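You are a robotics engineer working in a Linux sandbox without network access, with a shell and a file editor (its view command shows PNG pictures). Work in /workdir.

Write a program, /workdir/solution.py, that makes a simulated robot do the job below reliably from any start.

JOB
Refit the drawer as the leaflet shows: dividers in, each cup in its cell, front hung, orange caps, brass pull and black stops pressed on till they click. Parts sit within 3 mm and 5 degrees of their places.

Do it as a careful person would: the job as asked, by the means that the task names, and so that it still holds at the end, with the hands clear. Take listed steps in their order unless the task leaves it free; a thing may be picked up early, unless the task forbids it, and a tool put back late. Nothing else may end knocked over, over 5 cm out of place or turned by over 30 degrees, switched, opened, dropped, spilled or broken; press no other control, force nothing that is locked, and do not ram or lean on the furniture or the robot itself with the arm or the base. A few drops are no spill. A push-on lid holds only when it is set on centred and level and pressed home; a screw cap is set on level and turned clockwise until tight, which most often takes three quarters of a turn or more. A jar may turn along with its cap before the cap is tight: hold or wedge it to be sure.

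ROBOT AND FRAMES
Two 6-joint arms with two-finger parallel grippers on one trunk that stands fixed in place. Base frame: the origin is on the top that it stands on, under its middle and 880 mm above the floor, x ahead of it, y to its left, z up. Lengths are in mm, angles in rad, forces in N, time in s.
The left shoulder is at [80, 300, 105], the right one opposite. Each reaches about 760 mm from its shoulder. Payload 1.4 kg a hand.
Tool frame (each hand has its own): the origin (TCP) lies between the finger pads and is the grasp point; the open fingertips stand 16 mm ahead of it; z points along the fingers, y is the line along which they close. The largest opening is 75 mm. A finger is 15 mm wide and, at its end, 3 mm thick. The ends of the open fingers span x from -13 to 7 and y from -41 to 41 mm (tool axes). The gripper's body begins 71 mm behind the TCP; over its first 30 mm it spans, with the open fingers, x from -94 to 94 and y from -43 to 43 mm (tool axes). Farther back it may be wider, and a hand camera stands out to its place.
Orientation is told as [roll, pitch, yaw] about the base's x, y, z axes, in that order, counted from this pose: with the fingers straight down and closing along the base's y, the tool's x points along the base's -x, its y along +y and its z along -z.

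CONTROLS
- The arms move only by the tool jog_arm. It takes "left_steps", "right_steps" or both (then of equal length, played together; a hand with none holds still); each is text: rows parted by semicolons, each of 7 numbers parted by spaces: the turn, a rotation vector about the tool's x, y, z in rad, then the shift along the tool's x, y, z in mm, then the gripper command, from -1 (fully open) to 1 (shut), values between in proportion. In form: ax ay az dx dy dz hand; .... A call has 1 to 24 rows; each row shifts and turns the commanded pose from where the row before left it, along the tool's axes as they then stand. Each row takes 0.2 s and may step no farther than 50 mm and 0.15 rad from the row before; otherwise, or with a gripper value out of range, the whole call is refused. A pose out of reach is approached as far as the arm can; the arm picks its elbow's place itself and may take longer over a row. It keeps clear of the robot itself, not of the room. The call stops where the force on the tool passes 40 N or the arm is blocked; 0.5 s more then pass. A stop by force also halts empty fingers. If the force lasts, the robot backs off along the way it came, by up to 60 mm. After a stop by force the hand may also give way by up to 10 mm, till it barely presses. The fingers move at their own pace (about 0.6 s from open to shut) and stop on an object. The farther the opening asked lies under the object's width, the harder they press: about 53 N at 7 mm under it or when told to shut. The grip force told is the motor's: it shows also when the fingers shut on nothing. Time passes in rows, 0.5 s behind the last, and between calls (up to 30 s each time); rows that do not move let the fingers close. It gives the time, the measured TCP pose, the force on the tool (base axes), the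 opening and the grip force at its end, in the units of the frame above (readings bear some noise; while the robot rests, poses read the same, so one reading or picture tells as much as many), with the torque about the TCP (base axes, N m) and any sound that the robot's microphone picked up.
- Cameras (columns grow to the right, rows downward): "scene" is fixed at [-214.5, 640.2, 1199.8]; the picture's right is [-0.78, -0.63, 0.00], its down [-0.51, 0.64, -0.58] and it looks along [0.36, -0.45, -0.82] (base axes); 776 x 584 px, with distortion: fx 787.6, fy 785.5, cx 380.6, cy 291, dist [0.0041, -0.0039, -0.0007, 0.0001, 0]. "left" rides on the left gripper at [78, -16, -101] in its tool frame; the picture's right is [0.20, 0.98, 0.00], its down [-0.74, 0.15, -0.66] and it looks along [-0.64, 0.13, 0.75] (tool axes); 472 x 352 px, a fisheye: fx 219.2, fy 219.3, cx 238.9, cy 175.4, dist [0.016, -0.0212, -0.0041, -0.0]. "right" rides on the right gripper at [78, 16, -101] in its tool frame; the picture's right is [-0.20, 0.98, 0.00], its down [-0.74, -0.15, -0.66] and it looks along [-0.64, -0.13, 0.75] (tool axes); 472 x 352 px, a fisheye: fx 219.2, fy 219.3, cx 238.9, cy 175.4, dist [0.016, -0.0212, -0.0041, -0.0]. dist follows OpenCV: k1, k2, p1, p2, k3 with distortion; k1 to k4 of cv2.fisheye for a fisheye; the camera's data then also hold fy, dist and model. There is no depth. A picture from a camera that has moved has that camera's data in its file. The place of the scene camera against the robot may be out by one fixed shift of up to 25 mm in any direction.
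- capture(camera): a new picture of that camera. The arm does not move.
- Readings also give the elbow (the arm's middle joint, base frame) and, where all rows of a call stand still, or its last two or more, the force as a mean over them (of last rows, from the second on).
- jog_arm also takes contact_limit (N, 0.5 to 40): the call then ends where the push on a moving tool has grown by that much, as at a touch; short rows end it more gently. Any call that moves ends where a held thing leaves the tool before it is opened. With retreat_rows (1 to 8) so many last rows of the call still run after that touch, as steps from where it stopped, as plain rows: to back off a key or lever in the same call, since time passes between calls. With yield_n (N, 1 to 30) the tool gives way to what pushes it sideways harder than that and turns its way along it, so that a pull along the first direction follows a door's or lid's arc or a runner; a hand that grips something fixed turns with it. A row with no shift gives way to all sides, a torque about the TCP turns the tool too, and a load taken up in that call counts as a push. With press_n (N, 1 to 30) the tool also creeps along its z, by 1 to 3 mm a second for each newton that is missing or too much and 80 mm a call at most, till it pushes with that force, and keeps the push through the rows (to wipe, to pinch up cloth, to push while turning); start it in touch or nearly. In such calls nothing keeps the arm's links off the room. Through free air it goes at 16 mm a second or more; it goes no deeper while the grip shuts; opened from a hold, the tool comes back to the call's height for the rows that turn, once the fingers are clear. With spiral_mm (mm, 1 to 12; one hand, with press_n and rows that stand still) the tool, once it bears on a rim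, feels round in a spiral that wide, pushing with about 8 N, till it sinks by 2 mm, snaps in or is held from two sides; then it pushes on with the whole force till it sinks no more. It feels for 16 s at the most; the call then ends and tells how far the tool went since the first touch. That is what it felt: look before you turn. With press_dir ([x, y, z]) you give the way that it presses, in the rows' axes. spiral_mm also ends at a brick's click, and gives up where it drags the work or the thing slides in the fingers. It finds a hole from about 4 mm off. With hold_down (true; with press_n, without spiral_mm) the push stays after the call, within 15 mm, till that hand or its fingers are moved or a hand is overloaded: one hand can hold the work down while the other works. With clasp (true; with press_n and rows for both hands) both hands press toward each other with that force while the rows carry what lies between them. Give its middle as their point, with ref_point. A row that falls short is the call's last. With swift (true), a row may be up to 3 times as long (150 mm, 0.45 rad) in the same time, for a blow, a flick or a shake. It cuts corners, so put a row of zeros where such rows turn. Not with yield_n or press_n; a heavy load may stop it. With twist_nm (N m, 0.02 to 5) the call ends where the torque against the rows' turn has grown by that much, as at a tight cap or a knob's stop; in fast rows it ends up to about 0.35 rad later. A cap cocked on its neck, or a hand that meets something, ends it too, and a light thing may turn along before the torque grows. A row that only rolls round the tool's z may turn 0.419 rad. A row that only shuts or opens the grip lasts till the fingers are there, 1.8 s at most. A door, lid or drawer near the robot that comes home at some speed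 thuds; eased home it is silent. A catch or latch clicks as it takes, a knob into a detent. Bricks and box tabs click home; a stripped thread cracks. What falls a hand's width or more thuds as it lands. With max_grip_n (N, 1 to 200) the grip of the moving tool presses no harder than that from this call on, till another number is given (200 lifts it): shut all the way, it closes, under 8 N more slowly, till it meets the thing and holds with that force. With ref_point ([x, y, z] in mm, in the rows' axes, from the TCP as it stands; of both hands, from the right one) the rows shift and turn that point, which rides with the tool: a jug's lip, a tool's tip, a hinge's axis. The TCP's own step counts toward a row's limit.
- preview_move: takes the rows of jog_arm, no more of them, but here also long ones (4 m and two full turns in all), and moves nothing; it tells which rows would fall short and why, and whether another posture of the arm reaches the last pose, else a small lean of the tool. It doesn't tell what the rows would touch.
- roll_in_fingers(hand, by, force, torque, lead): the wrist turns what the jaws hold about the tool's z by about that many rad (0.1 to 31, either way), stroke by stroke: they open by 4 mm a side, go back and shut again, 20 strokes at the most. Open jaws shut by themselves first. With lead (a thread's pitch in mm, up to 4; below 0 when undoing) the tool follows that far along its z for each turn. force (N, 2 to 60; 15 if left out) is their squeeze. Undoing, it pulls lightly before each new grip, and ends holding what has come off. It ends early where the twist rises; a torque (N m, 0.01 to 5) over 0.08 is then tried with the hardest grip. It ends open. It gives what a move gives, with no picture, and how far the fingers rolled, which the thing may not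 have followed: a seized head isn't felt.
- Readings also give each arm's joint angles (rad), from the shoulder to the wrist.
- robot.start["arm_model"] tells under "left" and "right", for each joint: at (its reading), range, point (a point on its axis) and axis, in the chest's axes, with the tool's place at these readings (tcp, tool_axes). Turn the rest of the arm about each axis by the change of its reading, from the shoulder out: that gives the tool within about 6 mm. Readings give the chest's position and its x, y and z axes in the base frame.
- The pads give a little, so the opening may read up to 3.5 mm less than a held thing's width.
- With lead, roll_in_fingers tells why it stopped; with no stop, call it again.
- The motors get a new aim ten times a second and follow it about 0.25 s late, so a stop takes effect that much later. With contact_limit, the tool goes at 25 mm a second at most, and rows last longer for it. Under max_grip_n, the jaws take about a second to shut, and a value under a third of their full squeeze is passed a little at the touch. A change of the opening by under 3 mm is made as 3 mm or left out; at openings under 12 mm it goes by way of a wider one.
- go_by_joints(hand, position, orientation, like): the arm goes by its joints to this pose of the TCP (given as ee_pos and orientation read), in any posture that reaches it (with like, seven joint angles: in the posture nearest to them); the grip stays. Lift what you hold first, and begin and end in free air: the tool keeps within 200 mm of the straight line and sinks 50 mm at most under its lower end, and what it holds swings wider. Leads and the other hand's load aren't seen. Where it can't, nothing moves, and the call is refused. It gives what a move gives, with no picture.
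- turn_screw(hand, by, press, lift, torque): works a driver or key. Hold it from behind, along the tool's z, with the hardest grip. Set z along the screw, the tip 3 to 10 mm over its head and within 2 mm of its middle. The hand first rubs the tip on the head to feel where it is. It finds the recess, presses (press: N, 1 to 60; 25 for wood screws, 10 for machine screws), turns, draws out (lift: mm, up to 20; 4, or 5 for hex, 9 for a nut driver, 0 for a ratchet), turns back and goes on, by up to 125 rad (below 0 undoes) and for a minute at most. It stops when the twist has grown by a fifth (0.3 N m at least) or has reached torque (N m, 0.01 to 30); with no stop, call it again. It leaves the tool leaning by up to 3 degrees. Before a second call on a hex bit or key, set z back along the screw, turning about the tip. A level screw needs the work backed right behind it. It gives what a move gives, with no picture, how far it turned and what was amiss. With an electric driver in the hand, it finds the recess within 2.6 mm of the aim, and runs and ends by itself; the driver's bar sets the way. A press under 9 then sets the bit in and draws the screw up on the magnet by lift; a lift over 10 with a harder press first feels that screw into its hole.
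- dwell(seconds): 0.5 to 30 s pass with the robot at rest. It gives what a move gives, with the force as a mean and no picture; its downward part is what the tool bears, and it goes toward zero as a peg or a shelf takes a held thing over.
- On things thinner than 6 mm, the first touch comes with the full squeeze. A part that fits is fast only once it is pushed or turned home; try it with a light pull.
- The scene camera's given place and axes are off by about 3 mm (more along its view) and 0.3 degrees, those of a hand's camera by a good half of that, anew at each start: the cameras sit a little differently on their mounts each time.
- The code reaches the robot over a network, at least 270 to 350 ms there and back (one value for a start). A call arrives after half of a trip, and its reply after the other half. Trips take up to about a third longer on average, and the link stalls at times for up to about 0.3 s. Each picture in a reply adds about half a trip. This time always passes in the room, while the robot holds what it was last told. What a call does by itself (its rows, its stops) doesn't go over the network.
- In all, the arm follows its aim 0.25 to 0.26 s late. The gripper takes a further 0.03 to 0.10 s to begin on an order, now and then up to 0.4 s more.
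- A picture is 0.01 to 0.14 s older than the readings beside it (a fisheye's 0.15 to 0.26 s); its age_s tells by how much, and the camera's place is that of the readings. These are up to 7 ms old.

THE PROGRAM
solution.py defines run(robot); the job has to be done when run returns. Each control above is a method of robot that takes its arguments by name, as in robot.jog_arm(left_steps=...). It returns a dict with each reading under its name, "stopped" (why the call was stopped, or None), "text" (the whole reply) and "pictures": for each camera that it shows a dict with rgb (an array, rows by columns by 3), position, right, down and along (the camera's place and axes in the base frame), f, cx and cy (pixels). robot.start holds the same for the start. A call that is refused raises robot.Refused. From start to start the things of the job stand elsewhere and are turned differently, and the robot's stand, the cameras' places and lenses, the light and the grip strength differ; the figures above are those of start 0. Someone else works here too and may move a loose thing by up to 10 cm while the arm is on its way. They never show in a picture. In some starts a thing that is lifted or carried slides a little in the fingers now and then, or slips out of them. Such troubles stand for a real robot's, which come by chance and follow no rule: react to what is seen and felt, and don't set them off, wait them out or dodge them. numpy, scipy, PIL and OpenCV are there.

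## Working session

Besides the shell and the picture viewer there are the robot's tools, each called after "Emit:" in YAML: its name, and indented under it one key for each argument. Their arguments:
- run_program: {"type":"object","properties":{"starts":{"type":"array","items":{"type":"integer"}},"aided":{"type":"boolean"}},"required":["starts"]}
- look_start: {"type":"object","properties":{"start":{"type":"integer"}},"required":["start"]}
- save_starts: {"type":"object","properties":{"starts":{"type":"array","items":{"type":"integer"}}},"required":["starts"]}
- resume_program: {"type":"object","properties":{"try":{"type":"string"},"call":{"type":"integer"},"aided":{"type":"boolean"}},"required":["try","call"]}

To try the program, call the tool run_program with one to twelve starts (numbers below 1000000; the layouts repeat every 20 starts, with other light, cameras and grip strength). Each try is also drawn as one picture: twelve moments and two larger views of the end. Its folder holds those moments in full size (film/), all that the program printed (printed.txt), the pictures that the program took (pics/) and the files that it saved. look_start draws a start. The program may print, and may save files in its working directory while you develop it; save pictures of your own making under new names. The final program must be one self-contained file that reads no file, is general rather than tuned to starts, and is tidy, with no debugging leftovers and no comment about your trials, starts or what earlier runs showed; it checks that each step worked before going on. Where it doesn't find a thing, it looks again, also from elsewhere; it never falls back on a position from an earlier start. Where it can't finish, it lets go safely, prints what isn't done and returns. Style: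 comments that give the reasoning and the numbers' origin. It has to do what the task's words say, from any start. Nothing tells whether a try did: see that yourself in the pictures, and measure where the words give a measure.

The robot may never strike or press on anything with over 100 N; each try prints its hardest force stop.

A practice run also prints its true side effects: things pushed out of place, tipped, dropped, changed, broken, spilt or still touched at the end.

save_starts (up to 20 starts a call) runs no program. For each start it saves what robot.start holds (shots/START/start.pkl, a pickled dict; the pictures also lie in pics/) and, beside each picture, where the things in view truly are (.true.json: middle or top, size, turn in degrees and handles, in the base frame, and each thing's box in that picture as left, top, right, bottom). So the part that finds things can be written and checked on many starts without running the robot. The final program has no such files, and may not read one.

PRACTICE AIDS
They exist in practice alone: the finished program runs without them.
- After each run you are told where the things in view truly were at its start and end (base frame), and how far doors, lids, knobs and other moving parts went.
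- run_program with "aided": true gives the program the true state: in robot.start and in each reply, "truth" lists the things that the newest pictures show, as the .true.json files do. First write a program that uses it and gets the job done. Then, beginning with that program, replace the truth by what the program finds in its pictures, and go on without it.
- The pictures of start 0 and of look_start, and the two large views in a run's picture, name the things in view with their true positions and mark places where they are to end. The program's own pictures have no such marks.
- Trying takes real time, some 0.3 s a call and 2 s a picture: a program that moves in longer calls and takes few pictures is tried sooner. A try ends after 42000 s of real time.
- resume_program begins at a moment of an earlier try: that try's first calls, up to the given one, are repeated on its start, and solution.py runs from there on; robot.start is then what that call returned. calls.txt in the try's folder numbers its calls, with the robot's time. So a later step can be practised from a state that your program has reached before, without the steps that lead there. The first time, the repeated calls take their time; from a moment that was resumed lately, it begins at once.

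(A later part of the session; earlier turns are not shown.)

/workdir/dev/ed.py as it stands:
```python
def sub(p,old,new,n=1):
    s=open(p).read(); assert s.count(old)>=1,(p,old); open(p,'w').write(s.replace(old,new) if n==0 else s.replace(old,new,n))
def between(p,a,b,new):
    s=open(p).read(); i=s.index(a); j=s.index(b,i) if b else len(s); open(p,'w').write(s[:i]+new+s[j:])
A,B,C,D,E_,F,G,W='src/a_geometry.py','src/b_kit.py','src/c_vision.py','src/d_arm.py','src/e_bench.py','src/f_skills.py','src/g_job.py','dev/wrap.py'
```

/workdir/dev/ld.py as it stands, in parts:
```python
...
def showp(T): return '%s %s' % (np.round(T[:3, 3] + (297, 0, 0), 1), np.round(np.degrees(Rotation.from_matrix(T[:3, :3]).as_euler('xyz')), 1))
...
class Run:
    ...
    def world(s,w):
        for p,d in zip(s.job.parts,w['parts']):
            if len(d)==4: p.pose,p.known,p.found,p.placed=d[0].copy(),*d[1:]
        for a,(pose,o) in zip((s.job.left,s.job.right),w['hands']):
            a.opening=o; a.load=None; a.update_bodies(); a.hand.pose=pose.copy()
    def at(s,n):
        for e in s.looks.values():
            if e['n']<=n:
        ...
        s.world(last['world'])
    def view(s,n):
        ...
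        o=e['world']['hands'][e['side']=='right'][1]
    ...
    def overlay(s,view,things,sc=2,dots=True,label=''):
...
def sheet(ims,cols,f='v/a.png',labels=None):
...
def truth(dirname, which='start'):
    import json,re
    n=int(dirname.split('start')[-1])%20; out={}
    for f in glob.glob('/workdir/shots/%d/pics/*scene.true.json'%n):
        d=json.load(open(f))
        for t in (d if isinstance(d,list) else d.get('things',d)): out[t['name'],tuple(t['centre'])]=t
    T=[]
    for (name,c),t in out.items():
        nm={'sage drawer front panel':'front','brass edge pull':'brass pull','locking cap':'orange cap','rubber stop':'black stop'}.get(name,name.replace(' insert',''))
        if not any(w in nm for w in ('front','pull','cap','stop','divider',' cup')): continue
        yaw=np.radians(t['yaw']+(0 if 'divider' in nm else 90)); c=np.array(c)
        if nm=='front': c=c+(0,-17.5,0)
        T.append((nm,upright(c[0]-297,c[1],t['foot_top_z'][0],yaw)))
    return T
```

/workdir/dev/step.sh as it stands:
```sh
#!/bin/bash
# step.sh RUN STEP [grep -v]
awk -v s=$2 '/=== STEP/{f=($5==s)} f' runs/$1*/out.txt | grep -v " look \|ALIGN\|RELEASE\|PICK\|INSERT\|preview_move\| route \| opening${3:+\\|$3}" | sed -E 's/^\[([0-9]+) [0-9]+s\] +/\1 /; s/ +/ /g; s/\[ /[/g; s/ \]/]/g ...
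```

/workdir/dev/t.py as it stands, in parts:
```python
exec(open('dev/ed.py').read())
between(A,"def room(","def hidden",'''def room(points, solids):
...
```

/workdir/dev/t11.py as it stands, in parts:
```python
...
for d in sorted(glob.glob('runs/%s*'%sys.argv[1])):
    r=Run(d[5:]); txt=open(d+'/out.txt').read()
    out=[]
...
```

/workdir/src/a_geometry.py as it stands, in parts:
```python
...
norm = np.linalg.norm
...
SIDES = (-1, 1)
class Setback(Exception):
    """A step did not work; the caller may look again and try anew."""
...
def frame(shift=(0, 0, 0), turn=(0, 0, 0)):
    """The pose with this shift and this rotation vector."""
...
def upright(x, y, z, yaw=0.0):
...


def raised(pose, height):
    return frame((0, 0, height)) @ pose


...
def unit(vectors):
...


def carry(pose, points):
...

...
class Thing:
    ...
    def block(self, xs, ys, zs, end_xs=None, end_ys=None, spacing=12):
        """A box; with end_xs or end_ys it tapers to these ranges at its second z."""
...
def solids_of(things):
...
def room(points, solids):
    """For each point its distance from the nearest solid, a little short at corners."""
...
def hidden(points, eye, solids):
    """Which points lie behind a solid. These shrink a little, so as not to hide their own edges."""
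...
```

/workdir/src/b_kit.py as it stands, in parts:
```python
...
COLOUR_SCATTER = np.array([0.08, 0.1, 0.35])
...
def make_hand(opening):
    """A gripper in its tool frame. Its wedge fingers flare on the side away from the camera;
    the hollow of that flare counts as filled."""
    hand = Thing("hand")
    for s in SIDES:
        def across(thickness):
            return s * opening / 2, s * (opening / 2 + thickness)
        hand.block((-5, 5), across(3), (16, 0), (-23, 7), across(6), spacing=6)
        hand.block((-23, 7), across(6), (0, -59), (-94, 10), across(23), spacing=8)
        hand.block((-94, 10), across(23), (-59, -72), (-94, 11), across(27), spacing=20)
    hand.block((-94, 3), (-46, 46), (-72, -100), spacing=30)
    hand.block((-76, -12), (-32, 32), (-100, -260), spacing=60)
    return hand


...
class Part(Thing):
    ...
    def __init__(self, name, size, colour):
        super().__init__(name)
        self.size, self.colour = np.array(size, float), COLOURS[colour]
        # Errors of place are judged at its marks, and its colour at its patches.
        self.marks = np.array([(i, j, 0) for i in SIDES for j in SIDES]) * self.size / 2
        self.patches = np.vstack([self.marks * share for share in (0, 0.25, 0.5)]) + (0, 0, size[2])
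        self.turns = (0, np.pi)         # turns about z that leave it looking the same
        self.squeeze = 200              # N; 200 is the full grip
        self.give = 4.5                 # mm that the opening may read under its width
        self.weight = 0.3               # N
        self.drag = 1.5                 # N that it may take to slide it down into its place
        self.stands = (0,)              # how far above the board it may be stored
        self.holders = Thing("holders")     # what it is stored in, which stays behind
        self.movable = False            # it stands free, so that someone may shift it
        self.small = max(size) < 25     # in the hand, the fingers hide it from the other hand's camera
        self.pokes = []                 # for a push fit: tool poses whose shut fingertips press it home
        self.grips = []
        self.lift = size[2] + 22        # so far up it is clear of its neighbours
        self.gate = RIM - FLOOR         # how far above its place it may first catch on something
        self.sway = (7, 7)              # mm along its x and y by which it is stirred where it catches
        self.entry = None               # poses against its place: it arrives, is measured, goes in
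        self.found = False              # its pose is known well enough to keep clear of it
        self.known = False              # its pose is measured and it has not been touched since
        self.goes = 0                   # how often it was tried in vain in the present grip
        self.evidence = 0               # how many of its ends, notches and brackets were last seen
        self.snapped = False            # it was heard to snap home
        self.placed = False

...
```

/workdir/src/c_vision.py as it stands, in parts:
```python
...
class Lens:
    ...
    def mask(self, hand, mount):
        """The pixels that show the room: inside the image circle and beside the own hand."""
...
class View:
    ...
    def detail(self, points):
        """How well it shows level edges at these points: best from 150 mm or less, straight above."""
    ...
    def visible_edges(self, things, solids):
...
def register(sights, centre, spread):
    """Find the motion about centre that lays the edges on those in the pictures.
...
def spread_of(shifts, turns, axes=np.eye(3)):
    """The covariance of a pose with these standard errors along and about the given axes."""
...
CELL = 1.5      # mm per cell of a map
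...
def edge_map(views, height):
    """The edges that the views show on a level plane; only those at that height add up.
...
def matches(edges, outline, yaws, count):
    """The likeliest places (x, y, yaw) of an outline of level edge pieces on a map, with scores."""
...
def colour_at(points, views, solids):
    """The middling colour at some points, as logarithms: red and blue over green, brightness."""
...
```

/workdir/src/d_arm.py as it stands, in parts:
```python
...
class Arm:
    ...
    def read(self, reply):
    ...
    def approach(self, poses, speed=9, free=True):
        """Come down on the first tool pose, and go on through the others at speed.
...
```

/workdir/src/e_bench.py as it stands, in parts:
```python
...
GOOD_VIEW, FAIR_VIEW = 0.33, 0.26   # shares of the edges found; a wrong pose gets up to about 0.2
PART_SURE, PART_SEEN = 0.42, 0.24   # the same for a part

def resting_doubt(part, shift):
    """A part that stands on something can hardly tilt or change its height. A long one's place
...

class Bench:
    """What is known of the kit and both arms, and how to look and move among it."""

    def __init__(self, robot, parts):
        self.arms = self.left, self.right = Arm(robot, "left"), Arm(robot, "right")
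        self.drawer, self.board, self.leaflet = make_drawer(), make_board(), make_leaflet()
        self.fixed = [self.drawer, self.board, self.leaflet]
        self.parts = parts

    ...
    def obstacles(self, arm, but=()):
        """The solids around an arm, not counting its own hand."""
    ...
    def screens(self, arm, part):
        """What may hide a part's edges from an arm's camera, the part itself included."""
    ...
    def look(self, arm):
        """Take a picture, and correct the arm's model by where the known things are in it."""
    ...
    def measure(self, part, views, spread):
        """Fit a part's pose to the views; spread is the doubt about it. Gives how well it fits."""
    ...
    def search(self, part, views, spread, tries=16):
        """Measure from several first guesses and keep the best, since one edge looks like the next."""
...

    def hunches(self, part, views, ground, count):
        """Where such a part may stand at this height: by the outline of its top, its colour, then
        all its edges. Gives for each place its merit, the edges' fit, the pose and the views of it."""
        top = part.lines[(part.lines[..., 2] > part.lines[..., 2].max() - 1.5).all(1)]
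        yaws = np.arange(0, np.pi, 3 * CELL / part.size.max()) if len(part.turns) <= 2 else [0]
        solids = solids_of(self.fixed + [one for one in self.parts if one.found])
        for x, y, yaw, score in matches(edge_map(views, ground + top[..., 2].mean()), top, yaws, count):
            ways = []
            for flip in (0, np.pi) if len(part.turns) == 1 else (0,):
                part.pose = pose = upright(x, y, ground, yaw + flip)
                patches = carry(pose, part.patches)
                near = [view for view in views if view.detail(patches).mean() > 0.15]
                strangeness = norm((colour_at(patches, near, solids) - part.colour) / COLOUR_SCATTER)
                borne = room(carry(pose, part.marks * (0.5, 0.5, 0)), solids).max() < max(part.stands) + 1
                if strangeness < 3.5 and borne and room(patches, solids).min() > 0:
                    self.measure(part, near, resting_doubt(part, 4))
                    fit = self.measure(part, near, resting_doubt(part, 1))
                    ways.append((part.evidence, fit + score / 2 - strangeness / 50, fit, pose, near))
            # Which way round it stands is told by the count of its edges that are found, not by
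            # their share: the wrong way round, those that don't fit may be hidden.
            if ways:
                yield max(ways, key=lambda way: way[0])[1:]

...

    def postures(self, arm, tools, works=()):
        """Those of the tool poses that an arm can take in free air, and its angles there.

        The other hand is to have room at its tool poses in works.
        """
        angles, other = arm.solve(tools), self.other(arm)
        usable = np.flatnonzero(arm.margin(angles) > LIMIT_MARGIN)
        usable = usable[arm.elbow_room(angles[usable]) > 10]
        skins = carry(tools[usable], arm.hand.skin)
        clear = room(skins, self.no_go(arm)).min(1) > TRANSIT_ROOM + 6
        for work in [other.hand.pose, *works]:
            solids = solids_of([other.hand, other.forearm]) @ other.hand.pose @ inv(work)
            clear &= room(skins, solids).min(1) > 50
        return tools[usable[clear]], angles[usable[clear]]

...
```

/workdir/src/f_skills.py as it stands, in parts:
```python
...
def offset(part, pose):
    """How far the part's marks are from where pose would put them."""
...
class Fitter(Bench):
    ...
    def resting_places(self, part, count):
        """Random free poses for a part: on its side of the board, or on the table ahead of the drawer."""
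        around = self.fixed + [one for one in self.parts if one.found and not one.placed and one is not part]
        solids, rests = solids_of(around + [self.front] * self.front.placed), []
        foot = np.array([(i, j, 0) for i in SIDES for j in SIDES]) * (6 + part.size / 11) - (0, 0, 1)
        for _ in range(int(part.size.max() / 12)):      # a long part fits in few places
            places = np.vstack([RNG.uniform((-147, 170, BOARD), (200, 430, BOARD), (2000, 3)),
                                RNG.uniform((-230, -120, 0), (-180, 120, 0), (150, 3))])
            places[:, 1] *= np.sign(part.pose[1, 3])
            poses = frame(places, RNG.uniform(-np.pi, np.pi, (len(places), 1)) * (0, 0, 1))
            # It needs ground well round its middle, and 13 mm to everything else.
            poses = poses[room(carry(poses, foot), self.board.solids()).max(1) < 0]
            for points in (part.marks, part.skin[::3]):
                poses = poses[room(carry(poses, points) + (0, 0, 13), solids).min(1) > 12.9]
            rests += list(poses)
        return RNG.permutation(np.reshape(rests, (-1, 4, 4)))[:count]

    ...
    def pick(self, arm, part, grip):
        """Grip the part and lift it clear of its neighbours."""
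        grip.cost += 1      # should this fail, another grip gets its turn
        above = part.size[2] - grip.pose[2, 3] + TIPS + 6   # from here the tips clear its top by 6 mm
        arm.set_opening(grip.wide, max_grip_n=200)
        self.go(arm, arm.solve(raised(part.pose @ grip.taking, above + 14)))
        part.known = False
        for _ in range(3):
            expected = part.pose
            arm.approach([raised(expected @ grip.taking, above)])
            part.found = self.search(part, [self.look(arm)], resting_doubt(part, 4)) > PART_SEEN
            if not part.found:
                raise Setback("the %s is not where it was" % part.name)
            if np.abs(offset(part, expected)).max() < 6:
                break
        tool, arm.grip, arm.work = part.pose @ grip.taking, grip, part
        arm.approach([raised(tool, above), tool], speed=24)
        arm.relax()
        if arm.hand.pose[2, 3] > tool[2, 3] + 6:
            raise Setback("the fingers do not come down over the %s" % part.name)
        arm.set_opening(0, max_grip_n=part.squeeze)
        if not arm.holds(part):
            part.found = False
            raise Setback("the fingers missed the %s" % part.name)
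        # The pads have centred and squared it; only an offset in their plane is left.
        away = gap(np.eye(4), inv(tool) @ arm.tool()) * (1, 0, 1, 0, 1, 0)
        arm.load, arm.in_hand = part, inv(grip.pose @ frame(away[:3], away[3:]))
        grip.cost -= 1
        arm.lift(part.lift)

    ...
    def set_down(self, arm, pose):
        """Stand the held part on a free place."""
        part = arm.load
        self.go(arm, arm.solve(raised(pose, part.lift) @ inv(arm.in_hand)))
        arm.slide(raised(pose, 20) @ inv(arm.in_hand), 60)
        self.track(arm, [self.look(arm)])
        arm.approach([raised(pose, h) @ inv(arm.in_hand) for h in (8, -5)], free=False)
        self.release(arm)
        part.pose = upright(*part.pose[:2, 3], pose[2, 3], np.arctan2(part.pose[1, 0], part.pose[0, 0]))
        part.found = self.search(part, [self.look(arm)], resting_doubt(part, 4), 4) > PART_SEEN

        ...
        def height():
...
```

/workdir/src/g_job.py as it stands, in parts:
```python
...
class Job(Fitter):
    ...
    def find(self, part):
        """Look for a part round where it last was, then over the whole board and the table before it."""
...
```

```bash
cd /workdir; W=190 bash dev/step.sh 026_start85 11 "follow" | head -14; cat > dev/t12.py <<'EOF'
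# fit along the length for a logged search
exec(open('/workdir/dev/ld.py').read())
r=Run(sys.argv[1]); n=int(sys.argv[2])
e=[e for e in r.log if e['k']=='measure' and e['n']==n][0]
r.at(n); r.world(e['world']); job=r.job; part=job.parts[e['part']]
st=pickle.loads(r.states[1])
for p,d in zip(job.parts,st['parts']):
    if d[4] is not None: p.holders.pose=d[4]; job.fixed.append(p.holders)
views=[r.view(k) for k in e['views']]; part.known=False
ax=part.size.argmax()
for s in np.arange(-40,41,4):
    part.pose=e['before']@frame(np.eye(3)[ax]*s)
    sp=resting_doubt(part,1); job.measure(part,views,sp)
    fit=job.measure(part,views,sp/4)
    sights=[(v,v.visible_edges([part],job.screens(v.arm,part))) for v in views]
    edges=np.concatenate([x for _,x in sights]); step,_,m,t=register(sights,part.pose[:3,3],sp/4)
    ac=np.abs(unit(edges[:,1]-edges[:,0])@part.pose[:3,ax])<.9
    print(s,showp(part.pose),'fit %.2f'%fit,'long %.1f/%.1f across %.1f/%.1f'%(m[~ac].sum(),t[~ac].sum(),m[ac].sum(),t[ac].sum()))
part.pose=e['before']; a=r.overlay(views[0],[part]); part.pose=e['after']; b=r.overlay(views[0],[part])
sheet([a,b],2)
EOF
OMP_NUM_THREADS=1 python3 dev/t12.py 026_start85 $(W=190 bash dev/step.sh 026_start85 11 | grep -m1 "search front" | cut -d' ' -f1)
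```

```text
516 === STEP 11 real 1944
521 grip right front pick [340.2 -411.3 93.4] [0.2 0.2 -0.3] w 18 place [342.9 -369.3 94.] [0. -0. -95.4] RELAY
526 search front 1 fit 0.4 moved [-28.4 1.2 0.0] at [311.6 -409.7 15.5] [0.5 -0.2 89.6]
528 search front 1 fit 0.3 moved [-28.7 -0.9 0.2] at [282.8 -410.7 15.7] [0.5 -0.2 89.8]
530 search front 1 fit 0.3 moved [-28.8 -0.0 0.7] at [254. -410.8 16.4] [0.5 -0. 89.8]
534 SET_DOWN
539 m front 1 fit 0.2 moved [0.2 -0. 0.0] at [345.9 -362.7 36.] [1.4 -0.2 -5.2]
539 search front 1 fit 0.2 moved [0.2 3.8 -0.3] at [346.1 -358.8 35.6] [1.3 -0.1 -5.1]
539 search front 1 fit 0.2 moved [0.0 0.2 0.2] at [345.9 -362.5 36.2] [1. -0.2 -5.1]
544 search front 1 fit 0.1 moved [8.3 -1.8 -0.] at [352. -369.6 16.] [0. 0. -5.]
547 SETBACK the right arm is held up
548 <jog_arm> stopped in row 4 (right hand): the held thing left the tool; the commanded pose is now the md one heard: thud | stopped in row 4 (right hand): the held thing left the tool; the
548 SETBACK the right arm stopped: stopped in row 4 (right hand): the held thing left the tool; the commanded pose is now the md one
552 FIND front
-40 [ 381.4 -410.6   15.5] [ 0.2  0.  89.7] fit 0.26 long 17.0/45.6 across 2.2/11.1
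-36 [ 381.4 -410.6   15.4] [ 0.2 -0.  89.7] fit 0.25 long 16.4/44.6 across 2.2/11.1
-32 [ 368.5 -410.3   15.5] [ 0.2 -0.1 89.6] fit 0.34 long 16.7/39.7 across 3.3/10.3
-28 [ 368.5 -410.3   15.5] [ 0.2 -0.1 89.6] fit 0.34 long 16.7/39.7 across 3.3/10.3
-24 [ 364.6 -410.2   15.6] [ 0.2 -0.1 89.6] fit 0.30 long 17.0/38.8 across 1.5/6.5
-20 [ 359.5 -410.2   15.6] [ 0.2 -0.1 89.6] fit 0.34 long 17.3/39.2 across 1.6/5.3
-16 [ 356.  -410.2   15.5] [ 0.2 -0.1 89.6] fit 0.31 long 17.0/38.9 across 1.4/5.4
-12 [ 351.1 -410.1   15.5] [ 0.2 -0.1 89.6] fit 0.36 long 17.2/39.3 across 2.9/8.6
-8 [ 348.4 -410.2   15.6] [ 0.1 -0.1 89.6] fit 0.35 long 17.2/39.5 across 2.5/7.7
-4 [ 337.3 -410.1   15.6] [ 0.2 -0.1 89.6] fit 0.40 long 16.2/39.2 across 3.7/8.2
0 [ 337.3 -410.1   15.5] [ 0.2 -0.1 89.6] fit 0.41 long 16.2/38.2 across 3.7/8.2
4 [ 336.6 -410.1   15.6] [ 0.1 -0.1 89.6] fit 0.40 long 16.3/38.3 across 3.6/8.2
8 [ 328.  -410.    15.6] [ 0.2 -0.1 89.6] fit 0.38 long 16.4/37.5 across 3.2/8.3
12 [ 327.4 -410.    15.6] [ 0.1 -0.1 89.6] fit 0.38 long 16.5/37.6 across 3.2/8.3
16 [ 326.8 -410.    15.7] [ 0.1 -0.1 89.6] fit 0.37 long 16.6/37.7 across 2.7/7.3
20 [ 326.  -409.9   15.8] [ 0.  -0.1 89.6] fit 0.37 long 16.6/37.8 across 2.7/7.3
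24 [ 310.3 -409.8   15.6] [ 0.2 -0.1 89.6] fit 0.40 long 16.9/36.8 across 3.3/8.4
28 [ 309.9 -409.8   15.6] [ 0.2 -0.1 89.6] fit 0.40 long 16.9/36.9 across 3.3/8.4
32 [ 309.6 -409.8   15.7] [ 0.1 -0.1 89.6] fit 0.40 long 17.0/37.0 across 3.4/8.6
36 [ 309.2 -409.8   15.7] [ 0.1 -0.1 89.6] fit 0.40 long 17.0/37.0 across 3.4/8.6
40 [ 302.5 -409.8   15.7] [ 0.1 -0.1 89.6] fit 0.37 long 17.7/37.3 across 2.4/7.0
```

View /workdir/v/a.png

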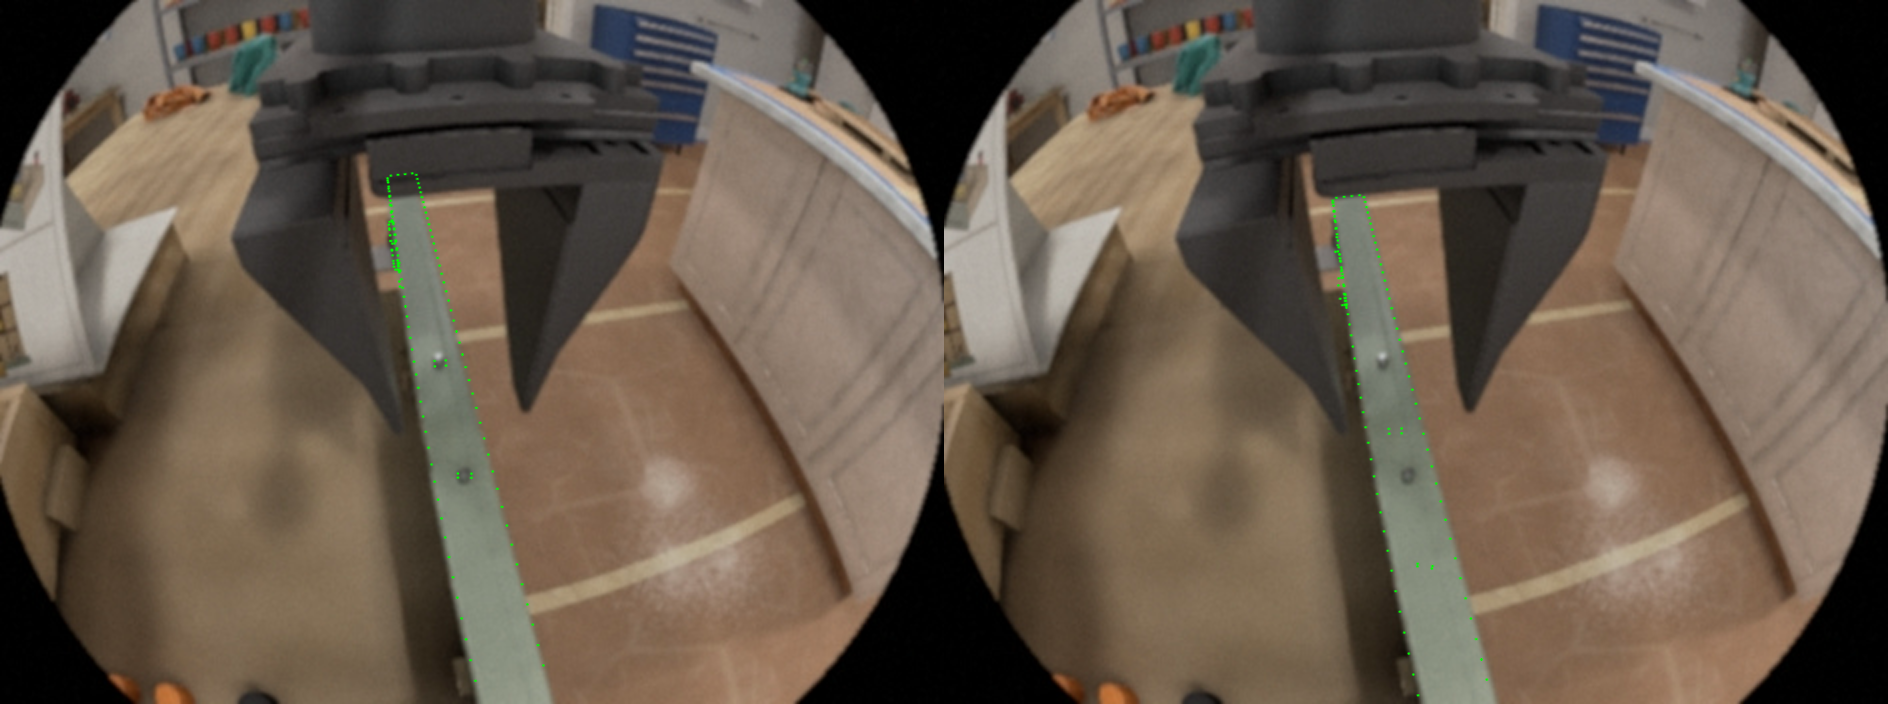

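```bash
cd /workdir; cat > dev/t13.py <<'EOF'
# mask outline over the mean picture, per opening
exec(open('/workdir/dev/ld.py').read())
ims=[]
for name in sys.argv[1:]:
  r=Run(name)
  for side,ops in (('right',(0,38,72)),):
    for o in ops:
        ns=[n for n,e in r.looks.items() if e['side']==side and abs(e['world']['hands'][side=='right'][1]-o)<=2 and not e['load']]
        if not ns: continue
        vs=[r.view(n) for n in ns[:25]]; m=np.mean([v.rgb for v in vs],0).astype(np.uint8)
        im=cv2.resize(m,None,fx=2,fy=2,interpolation=cv2.INTER_CUBIC); im=(255*(im/255.)**.6).astype(np.uint8); k=cv2.resize(vs[0].mask.astype(np.uint8),None,fx=2,fy=2,interpolation=cv2.INTER_NEAREST)
        im[cv2.dilate(k,np.ones((2,2),np.uint8))!=k]=(0,255,0); ims.append(im[::-1,::-1][:480,180:760]); print(o,len(ns))
sheet(ims,3)
EOF
python3 dev/t13.py 026_start85 026_start78
```

```text
0 66
38 6
72 8
0 47
38 8
72 7
```

View /workdir/v/a.png

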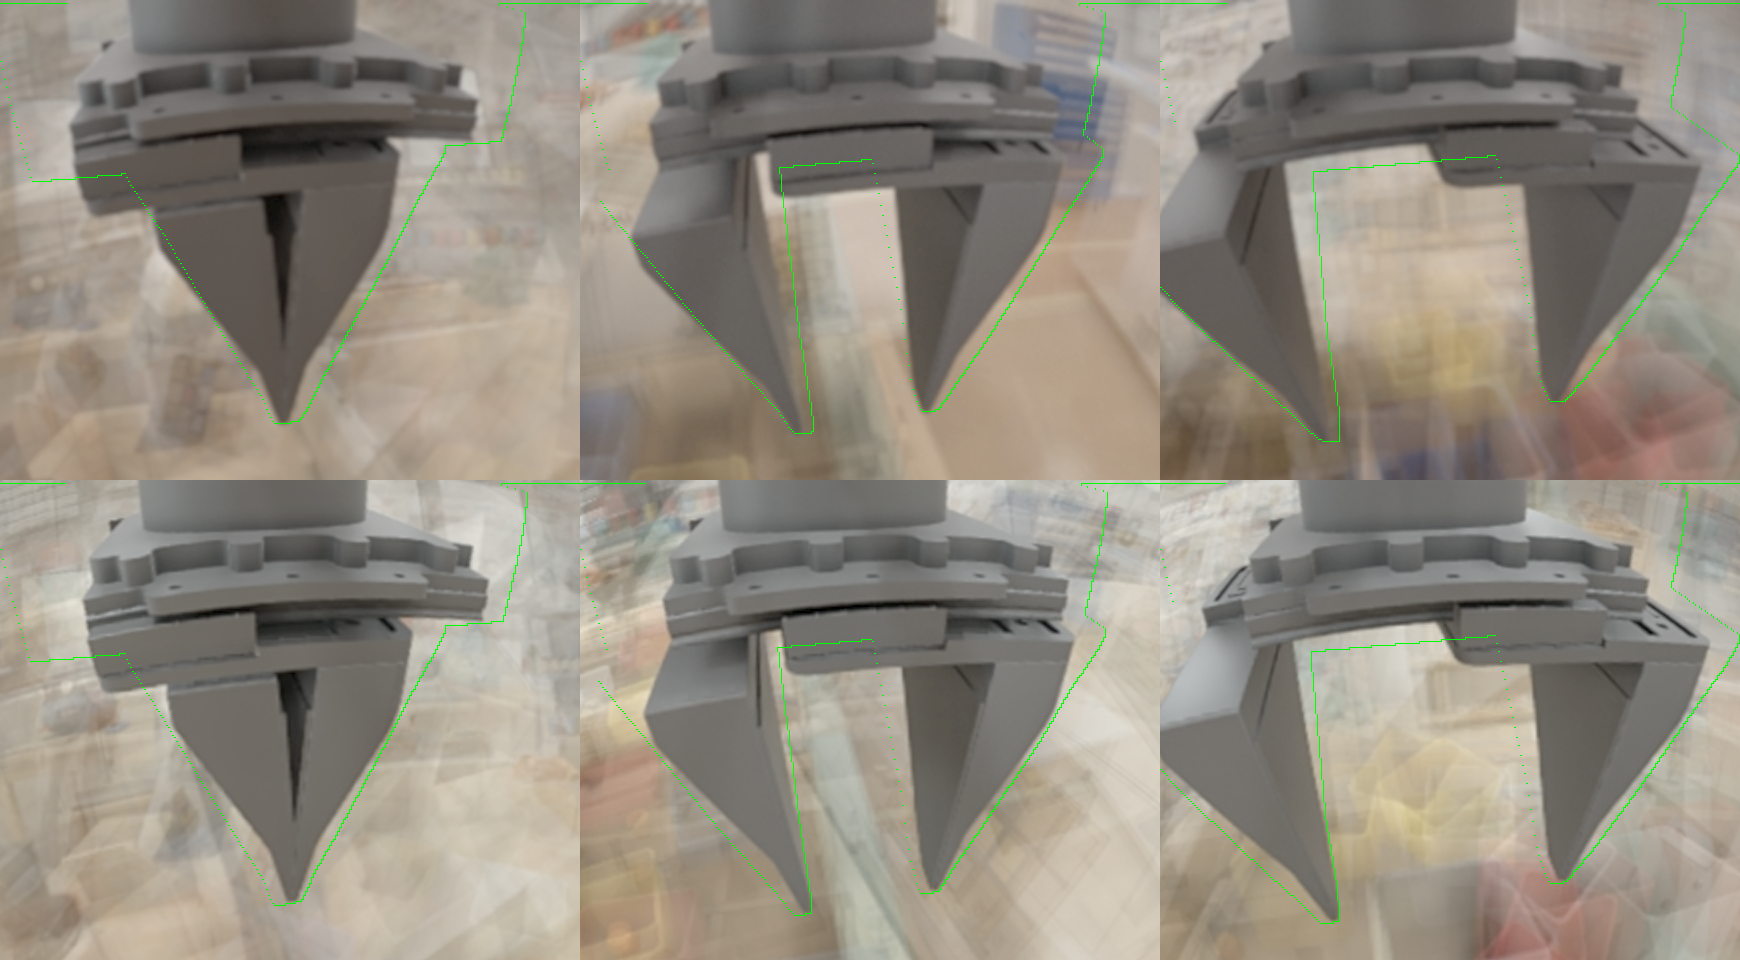

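```bash
cd /workdir; cp -r src src_bak6; cat dev/ed.py; python3 - <<'EOF'
exec(open('dev/ed.py').read())
sub(B,"""        hand.block((-94, 10), across(23), (-59, -72), (-94, 11), across(27), spacing=20)
""","""        # Its carriage reaches 33 mm toward the other finger.
        hand.block((-94, 12), (s * (opening / 2 - 33), s * (opening / 2 + 27)), (-59, -72), spacing=20)
""")
EOF
python3 dev/t13.py 026_start85 026_start79 >/dev/null
cat > dev/t14.py <<'EOF'
# pick checks: fit, colour strangeness and true error
exec(open('/workdir/dev/ld.py').read())
import re
NM={'sage drawer front panel':'front','brass edge pull':'brass pull','locking cap':'orange cap','rubber stop':'black stop'}
def true_places(r,n,name):
    for e in r.log[::-1]:
        if e['n']<=n and e['k']=='capture' and e['r'].get('truth'):
            return [(np.array(t['centre']),t) for t in e['r']['truth'] if NM.get(t['name'],t['name'].replace(' insert',''))==name]
    return []
rows=[]
for name in sys.argv[1:]:
    r=Run(name); job=r.job
    st=pickle.loads(r.states[1])
    for p,d in zip(job.parts,st['parts']):
        if d[4] is not None: p.holders.pose=d[4]; job.fixed.append(p.holders)
    txt=open(r.dir+'/out.txt').read(); ns=[]; inpick=False
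    for l in txt.split('\n'):
        if 'PICK' in l: inpick=True
        elif re.search('INSERT|SET_DOWN|SETBACK',l): inpick=False
        elif inpick and ' search ' in l: ns.append(int(l[1:].split()[0]))
    for e in r.log:
        if e['k']=='measure' and e['n'] in ns:
            r.at(e['n']); r.world(e['world']); part=job.parts[e['part']]; part.pose=e['after']
            v=r.view(e['views'][0]); solids=job.obstacles(v.arm,but=[part])
            c=colour_at(carry(part.pose,part.patches),[v],solids); s=norm((c-part.colour)/COLOUR_SCATTER)
            p=carry(part.pose,np.array([[17.5*(part.name=='front'),0,0]]))[0,:2]+(297,0)
            err=min([norm(p-c0[:2]) for c0,t in true_places(r,e['n'],part.name)]+[999])
            rows.append((part.name,e['fit'],s,err,name,e['n'],c-part.colour))
for k in dict.fromkeys(x[0] for x in rows):
    g=[x for x in rows if x[0]==k and x[3]<7]; b=[x for x in rows if x[0]==k and x[3]>=7]
    print('%-14s n=%d fit'%(k,len(g)),np.percentile([x[1] for x in g],[0,10,50]),'strange',np.nanpercentile([x[2] for x in g],[50,90,100]),'nan',np.isnan([x[2] for x in g]).sum(),'err max %.1f'%max(x[3] for x in g),'dc',np.nanmedian([x[6] for x in g],0),np.nanstd([x[6] for x in g],0))
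    for x in b: print('      bad fit %.2f strange %.1f err %.0f'%x[1:4],x[4],x[5])
EOF
OMP_NUM_THREADS=1 python3 dev/t14.py $(ls runs | grep ^026)
```

```text
def sub(p,old,new,n=1):
    s=open(p).read(); assert s.count(old)>=1,(p,old); open(p,'w').write(s.replace(old,new) if n==0 else s.replace(old,new,n))
def between(p,a,b,new):
    s=open(p).read(); i=s.index(a); j=s.index(b,i) if b else len(s); open(p,'w').write(s[:i]+new+s[j:])
A,B,C,D,E_,F,G,W='src/a_geometry.py','src/b_kit.py','src/c_vision.py','src/d_arm.py','src/e_bench.py','src/f_skills.py','src/g_job.py','dev/wrap.py'
long divider   n=26 fit [0.33 0.36 0.41] strange [1.38 1.94 2.92] nan 0 err max 4.9 dc [-0.07  0.02  0.35] [0.03 0.04 0.19]
      bad fit 0.41 strange 0.9 err 9 026_start75 56
      bad fit 0.36 strange 0.7 err 8 026_start75 102
      bad fit 0.40 strange 1.3 err 8 026_start83 57
      bad fit 0.36 strange 1.2 err 8 026_start84 97
short divider  n=47 fit [0.38 0.42 0.51] strange [1.24 2.1  3.23] nan 0 err max 4.5 dc [-0.06  0.03  0.25] [0.04 0.05 0.18]
      bad fit 0.49 strange 0.6 err 9 026_start75 203
      bad fit 0.53 strange 0.7 err 9 026_start75 205
      bad fit 0.41 strange 0.6 err 8 026_start75 319
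      bad fit 0.46 strange 1.5 err 9 026_start82 139
      bad fit 0.47 strange 1.0 err 9 026_start84 277
      bad fit 0.44 strange 0.8 err 13 026_start84 279
blue cup       n=14 fit [0.43 0.46 0.49] strange [1.13 2.23 2.72] nan 0 err max 1.2 dc [-0.    0.04 -0.11] [0.06 0.07 0.28]
      bad fit 0.14 strange 0.8 err 26 026_start85 322
red cup        n=12 fit [0.41 0.43 0.47] strange [2.24 3.14 3.82] nan 0 err max 1.4 dc [ 0.08  0.03 -0.16] [0.16 0.04 0.25]
      bad fit 0.11 strange 12.5 err 53 026_start78 348
yellow cup     n=11 fit [0.41 0.42 0.48] strange [1.04 1.48 2.19] nan 0 err max 1.5 dc [ 0.06 -0.06 -0.16] [0.04 0.04 0.16]
      bad fit 0.24 strange 2.2 err 59 026_start82 391
      bad fit 0.25 strange 1.5 err 56 026_start82 393
white cup      n=11 fit [0.45 0.46 0.51] strange [0.66 1.11 1.73] nan 0 err max 1.7 dc [-0.01  0.01 -0.09] [0.03 0.03 0.19]
front          n=22 fit [0.38 0.48 0.52] strange [0.6  0.93 1.05] nan 0 err max 3.6 dc [ 0.01 -0.01 -0.12] [0.03 0.03 0.13]
      bad fit 0.39 strange 2.0 err 262 026_start78 619
      bad fit 0.30 strange 1.7 err 260 026_start78 621
      bad fit 0.33 strange 0.9 err 97 026_start78 645
      bad fit 0.34 strange 1.0 err 98 026_start78 647
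      bad fit 0.27 strange 2.3 err 277 026_start78 680
      bad fit 0.30 strange 2.3 err 284 026_start78 682
      bad fit 0.31 strange 2.2 err 291 026_start78 684
      bad fit 0.25 strange 1.6 err 325 026_start78 733
      bad fit 0.43 strange 0.8 err 28 026_start85 526
      bad fit 0.37 strange 0.7 err 57 026_start85 528
      bad fit 0.32 strange 0.7 err 86 026_start85 530
      bad fit 0.26 strange 7.2 err 371 026_start85 591
      bad fit 0.31 strange 2.4 err 361 026_start85 593
      bad fit 0.27 strange 2.2 err 360 026_start85 595
orange cap     n=28 fit [0.43 0.45 0.54] strange [1.64 2.26 2.69] nan 0 err max 1.7 dc [ 0.05 -0.08 -0.32] [0.04 0.08 0.2 ]
      bad fit 0.12 strange 5.3 err 98 026_start79 614
brass pull     n=11 fit [0.36 0.36 0.5 ] strange [1.83 2.24 3.06] nan 0 err max 1.5 dc [ 0.04 -0.11 -0.41] [0.03 0.05 0.17]
black stop     n=30 fit [0.46 0.5  0.65] strange [1.51 2.18 2.34] nan 0 err max 4.1 dc [-0.02  0.   -0.49] [0.03 0.04 0.24]
```

View /workdir/v/a.png

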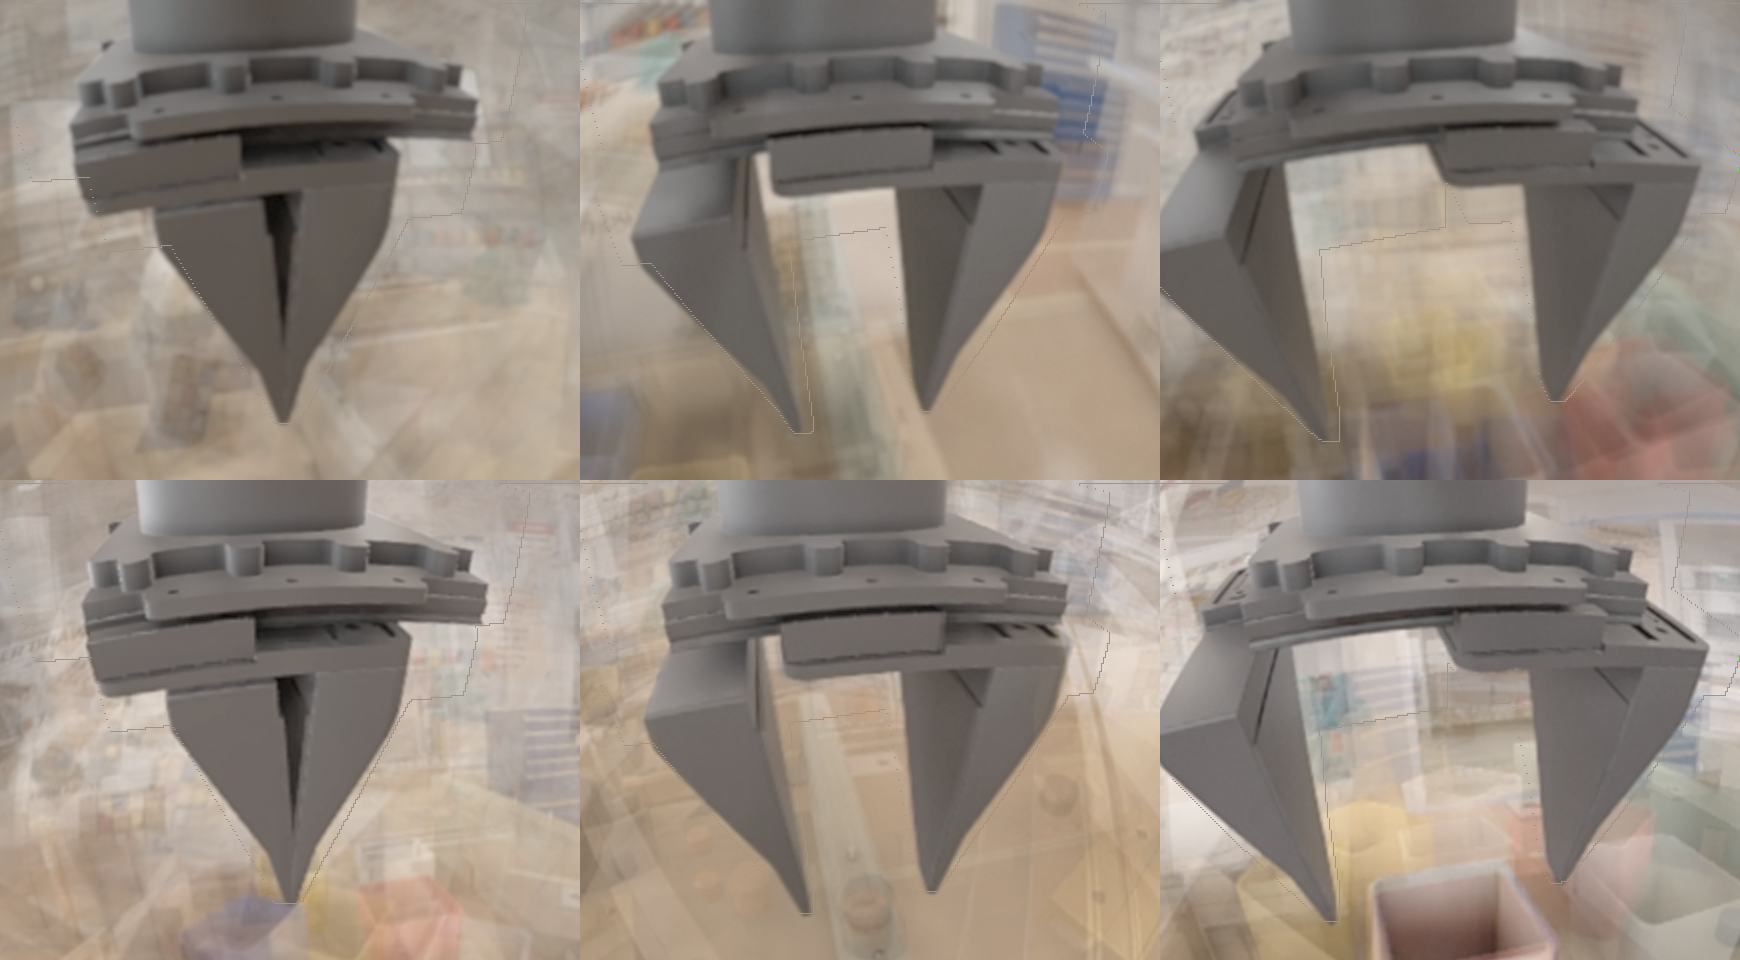

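```bash
cd /workdir; python3 - <<'EOF'
exec(open('dev/ed.py').read())
sub(B,"""        # Its carriage reaches 33 mm toward the other finger.
        hand.block((-94, 12), (s * (opening / 2 - 33), s * (opening / 2 + 27)), (-59, -72), spacing=20)
""","""        hand.block((-94, 10), across(23), (-59, -72), (-94, 11), across(27), spacing=20)
    hand.block((-94, 12), (-34, 34), (-64, -72), spacing=60)        # the fingers' carriages
""")
EOF
cat > dev/t15.py <<'EOF'
# along-length error before and after the pick searches
exec(open('/workdir/dev/t14.py').read().split('rows=[]')[0])
for name in sys.argv[1:]:
    r=Run(name); job=r.job; out=[]
    txt=open(r.dir+'/out.txt').read(); ns=[]; inpick=False
    for l in txt.split('\n'):
        if 'PICK' in l: inpick=True; ns.append([])
        elif re.search('INSERT|SET_DOWN|SETBACK',l): inpick=False
        elif inpick and ' search ' in l: ns[-1].append(int(l[1:].split()[0]))
    ms={e['n']:e for e in r.log if e['k']=='measure'}
    for g in ns:
        if not g: continue
        a,b=ms[g[0]],ms[g[-1]]; part=job.parts[a['part']]
        if part.size.max()<100: continue
        def err(T):
            p=carry(T,np.array([[17.5*(part.name=='front'),0,0]]))[0,:2]+(297,0); ax=T[:2,part.size.argmax()]
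            c=min([c0[:2] for c0,t in true_places(r,a['n'],part.name)]+[np.array([999,999])],key=lambda c:norm(c-p)); return (p-c)@ax
        out.append('%s %.0f>%.0f'%(part.name[0],err(a['before']),err(b['after'])))
    print(name,' | '.join(out[:9]))
EOF
OMP_NUM_THREADS=1 python3 dev/t15.py $(ls runs | grep ^026)
```

```text
026_start74 l -1>1 | l -0>-1 | s -1>-1 | s -0>1 | s -0>-1 | s -1>-2 | f 0>-1 | f -1>2
026_start75 l -2>-3 | l -2>5 | s -1>-0 | s -0>-9 | s -1>-1 | s -0>-0 | f -0>-0 | f -2>4
026_start76 l -1>-0 | l -0>-2 | s -1>0 | s -0>-0 | s -0>0 | s -1>-0 | f 1>3 | f -3>3
026_start77 l -1>-3 | l -2>-2 | s -0>-0 | s -1>0 | s -1>-1 | s -0>0 | f 0>-3 | f -3>-0
026_start78 l -1>-1 | l -1>-2 | s -0>1 | s -0>1 | s -0>0 | s -1>-0 | f 1>2 | f 1>-2 | f -4>1
026_start79 l -0>-1 | l -0>-1 | s 0>0 | s -0>2 | s 0>2 | s 0>0 | f -0>1 | f -1>3
026_start80 l -1>-2 | l -1>-1 | s -1>0 | s -0>-1 | s -0>0 | s -0>0 | f 1>3 | f -2>2
026_start81 l -1>-2 | l -1>-1 | s -0>-0 | s -0>-0 | s -0>-0 | s -1>-1 | f 0>1 | f -3>1
026_start82 l -1>-1 | l -1>-2 | s -0>-5 | s -0>-1 | s 0>-2 | s -0>-0
026_start83 l -1>-1 | l -1>-1 | s 0>-1 | s -0>1 | s -0>0 | s 0>-0 | f 1>-0 | f -1>1
026_start84 l -1>-1 | l -1>5 | s -0>0 | s -0>-0 | s -0>-1 | s -0>-13 | f -0>-2 | f -1>1
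026_start85 l -0>-2 | l -1>-2 | s -1>-1 | s -0>-1 | s -1>-1 | s -1>-0 | f -0>86 | f -86>-98
```

```bash
cd /workdir; python3 - <<'EOF'
exec(open('dev/ed.py').read())
between(E_,"PART_SURE, PART_SEEN","class Bench:",'''PART_SURE, PART_CLEAR, PART_SEEN = 0.42, 0.3, 0.24      # the same for a part


def resting_doubt(part, shift, lengthwise=0.5):
    """A part that stands on something can hardly tilt or change its height. Only a long one's
    short ends tell its place along its length, so the doubt that way has its own factor.
    A round one's turn is left as it is."""
    shifts = shift * np.where(part.size[:2] > 100, lengthwise, 1)
    turn = shift / part.size.max() if len(part.turns) <= 2 else 0.001
    return spread_of((*shifts, 0.4), (0.004, 0.004, turn), part.pose[:3, :3])


''')
between(E_,"    def hunches(","    def postures(",'''    def vacant(self, part, pose):
        """Whether the part may stand there: on something, and in nothing else that is known."""
        others = [thing for thing in self.fixed + [one for one in self.parts if one.found] if thing is not part]
        borne = room(carry(pose, part.foot), solids_of(others)).max() < max(part.stands) + 2
        solids = solids_of([thing for thing in others if thing is not part.holders])
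        return (borne and room(carry(pose, part.patches), solids).min() > 3
                and room(carry(raised(pose, 2), part.skin), solids).min() > -3)

    def hunches(self, part, views, ground, count):
        """Where such a part may stand at this height: by the outline of its top, its colour, then
        all its edges. Gives for each place its merit, the edges' fit, the pose and the views of it."""
        top = part.lines[(part.lines[..., 2] > part.lines[..., 2].max() - 1.5).all(1)]
        yaws = np.arange(0, np.pi, 3 * CELL / part.size.max()) if len(part.turns) <= 2 else [0]
        places = matches(edge_map(views, ground + top[..., 2].mean()), top, yaws, count)
        solids, last, found = solids_of(self.fixed + [one for one in self.parts if one.found]), part.pose, []
        # What has slipped out of the fingers is likeliest right under its last place.
        for x, y, yaw, score in places + [(*last[:2, 3], yaw_of(last), places[0][3])]:
            ways = []
            for flip in (0, np.pi) if len(part.turns) == 1 else (0,):
                part.pose = pose = upright(x, y, ground, yaw + flip)
                patches = carry(pose, part.patches)
                near = [view for view in views if view.detail(patches).mean() > 0.15]
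                strangeness = norm((colour_at(patches, near, solids) - part.colour) / COLOUR_SCATTER)
                if strangeness < 3.5 and self.vacant(part, pose):
                    self.measure(part, near, resting_doubt(part, 4, 3))
                    fit = self.measure(part, near, resting_doubt(part, 1, 3))
                    ways.append((part.evidence, fit + score / 2 - strangeness / 50, fit, pose, near))
            # Which way round it stands is told by the count of its edges that are found, not by
            # their share: the wrong way round, those that don't fit may be hidden.
            if ways:
                found.append(max(ways, key=lambda way: way[0])[1:])
        part.pose = last
        return found

    def detect(self, twins, views, grounds):
        """Find parts of one kind that stand at one of these heights, the plainest first."""
        hunches = [hunch for ground in grounds for hunch in self.hunches(twins[0], views, ground, 20 + 8 * len(twins))]
        for part in twins:
            hunches, finds = [hunch for hunch in hunches if self.vacant(part, hunch[2])], [(-np.inf, part.pose)]
            for merit, rough, part.pose, near in sorted(hunches, key=lambda hunch: -hunch[0])[:5]:
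                fit = self.search(part, near, resting_doubt(part, 4, 3), 6)
                if fit > PART_SEEN and self.vacant(part, part.pose):
                    finds.append((merit - rough + fit, part.pose))
            part.pose = max(finds, key=lambda find: find[0])[1]
            part.found = part.known = len(finds) > 1

''')
sub(A,'''def raised(pose, height):''','''def yaw_of(pose):
    return np.arctan2(pose[1, 0], pose[0, 0])


def raised(pose, height):''')
sub(B,'''        self.patches = np''','''        self.foot = np.sign(self.marks) * (3 + self.size / 12)      # it stands if there is ground under these
        self.patches = np''')
sub(F,'''        foot = np.array([(i, j, 0) for i in SIDES for j in SIDES]) * (6 + part.size / 11) - (0, 0, 1)
''','''        foot = part.foot + 6 * np.sign(part.foot) - (0, 0, 1)
''')
sub(F,'''            # It needs ground well round its middle, and 13 mm to everything else.''','''            # It needs 6 mm more ground than the least, and 13 mm to everything else.''')
sub(F,"np.arctan2(part.pose[1, 0], part.pose[0, 0]))","yaw_of(part.pose))")
between(F,"        for _ in range(3):\n            expected = part.pose","        tool, arm.grip, arm.work",'''        for _ in range(3):
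            expected = part.pose
            arm.approach([raised(expected @ grip.taking, above)])
            seen = self.search(part, [self.look(arm)], resting_doubt(part, 4)) > PART_CLEAR
            part.found = seen and np.abs(offset(part, expected)).max() < 6
            if part.found or not seen:
                break
        if not part.found:
            raise Setback("the %s is not where it was" % part.name)
''')
EOF
cat dev/det.py; cat dev/dry.py
```

```text
exec(open('/workdir/dev/ld.py').read())
for name in sys.argv[1:]:
    r=Run(name); job=r.job; views=[r.view(n) for n in list(r.looks)[:14]]; t=time.time()
    st=pickle.loads(r.states[1])['parts']; T=[d[0] for d in st]; T[0]=upright(43,-410.5,18,np.pi/2)
    for a in job.arms: a.hand.pose=frame((0,0,5000)); a.forearm.pose=frame((0,0,5000))
    line=''
    for nm in dict.fromkeys(p.name for p in job.parts):
        tw=[p for p in job.parts if p.name==nm]; job.detect(tw,views,BOARD+np.array(tw[0].stands))
        def err(p): return min(norm(e[:3])+abs(e[5])*20*(len(p.turns)<=2) for Q in T for tn in p.turns for e in [gap(Q@upright(0,0,0,tn),p.pose)])
        line+=' | %s %.1f'%(nm.split()[0][:3],max(err(p) if p.found else 999 for p in tw))
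    print(name[-2:],'%.0fs'%(time.time()-t),line,flush=True)
# dry planning run without physics: choose moves and routes
exec(open('/workdir/dev/ld.py').read())
r=Run(sys.argv[1]); job=r.job; r.at(10**6); left=list(job.parts)
for nm,P in truth(r.dir):
    p=next((p for p in left if p.name==nm),None)
    if p: left.remove(p); p.pose=P; p.found=p.known=True; p.placed=False; p.holders.pose=P; job.fixed.append(p.holders)
for a in job.arms: a.home=a.solve(hand_pose((0, 300 * a.sign, 160), 0, 0.1)); a.angles=a.command=a.home; a.update_bodies()
def put(a,q): a.angles=a.command=q; a.update_bodies()
def install(part,goal):
    kind=part.name
    while not part.placed:
        t=time.time(); arm,g,pose,final=job.choose_move(part,goal,True); grip,width=g.pose,g.width; t1=time.time()-t
        line='%s %s pick %s place %s %s'%(arm.side[0],kind,showp(part.pose@grip@DOWN),showp(pose@grip@DOWN),'' if final else 'RELAY')
        arm.opening=width; put(arm,arm.solve(raised(part.pose,part.lift)@grip)); arm.load=part; arm.in_hand=inv(grip); arm.update_bodies()
        q=arm.solve((pose@part.entry[0] if final else raised(pose,part.lift))@grip); ok=[job.route(arm,q) is not None for _ in range(3)]; put(arm,q)
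        print(line,ok,'%.0fs %.0fs'%(t1,time.time()-t),flush=True)
        arm.load=None; put(arm,arm.home); part.pose=pose; part.placed=final
def quick(part,goal):
    part.pose=goal; part.placed=True
job.plan=dict(blue=(68.5, 0), red=(0, 60), yellow=(0, -60), white=(-68.5, 0))
for i,s in enumerate(job.steps()):
    if i>int(sys.argv[2]): install(*s[1:])
    elif i: quick(*s[1:])
```

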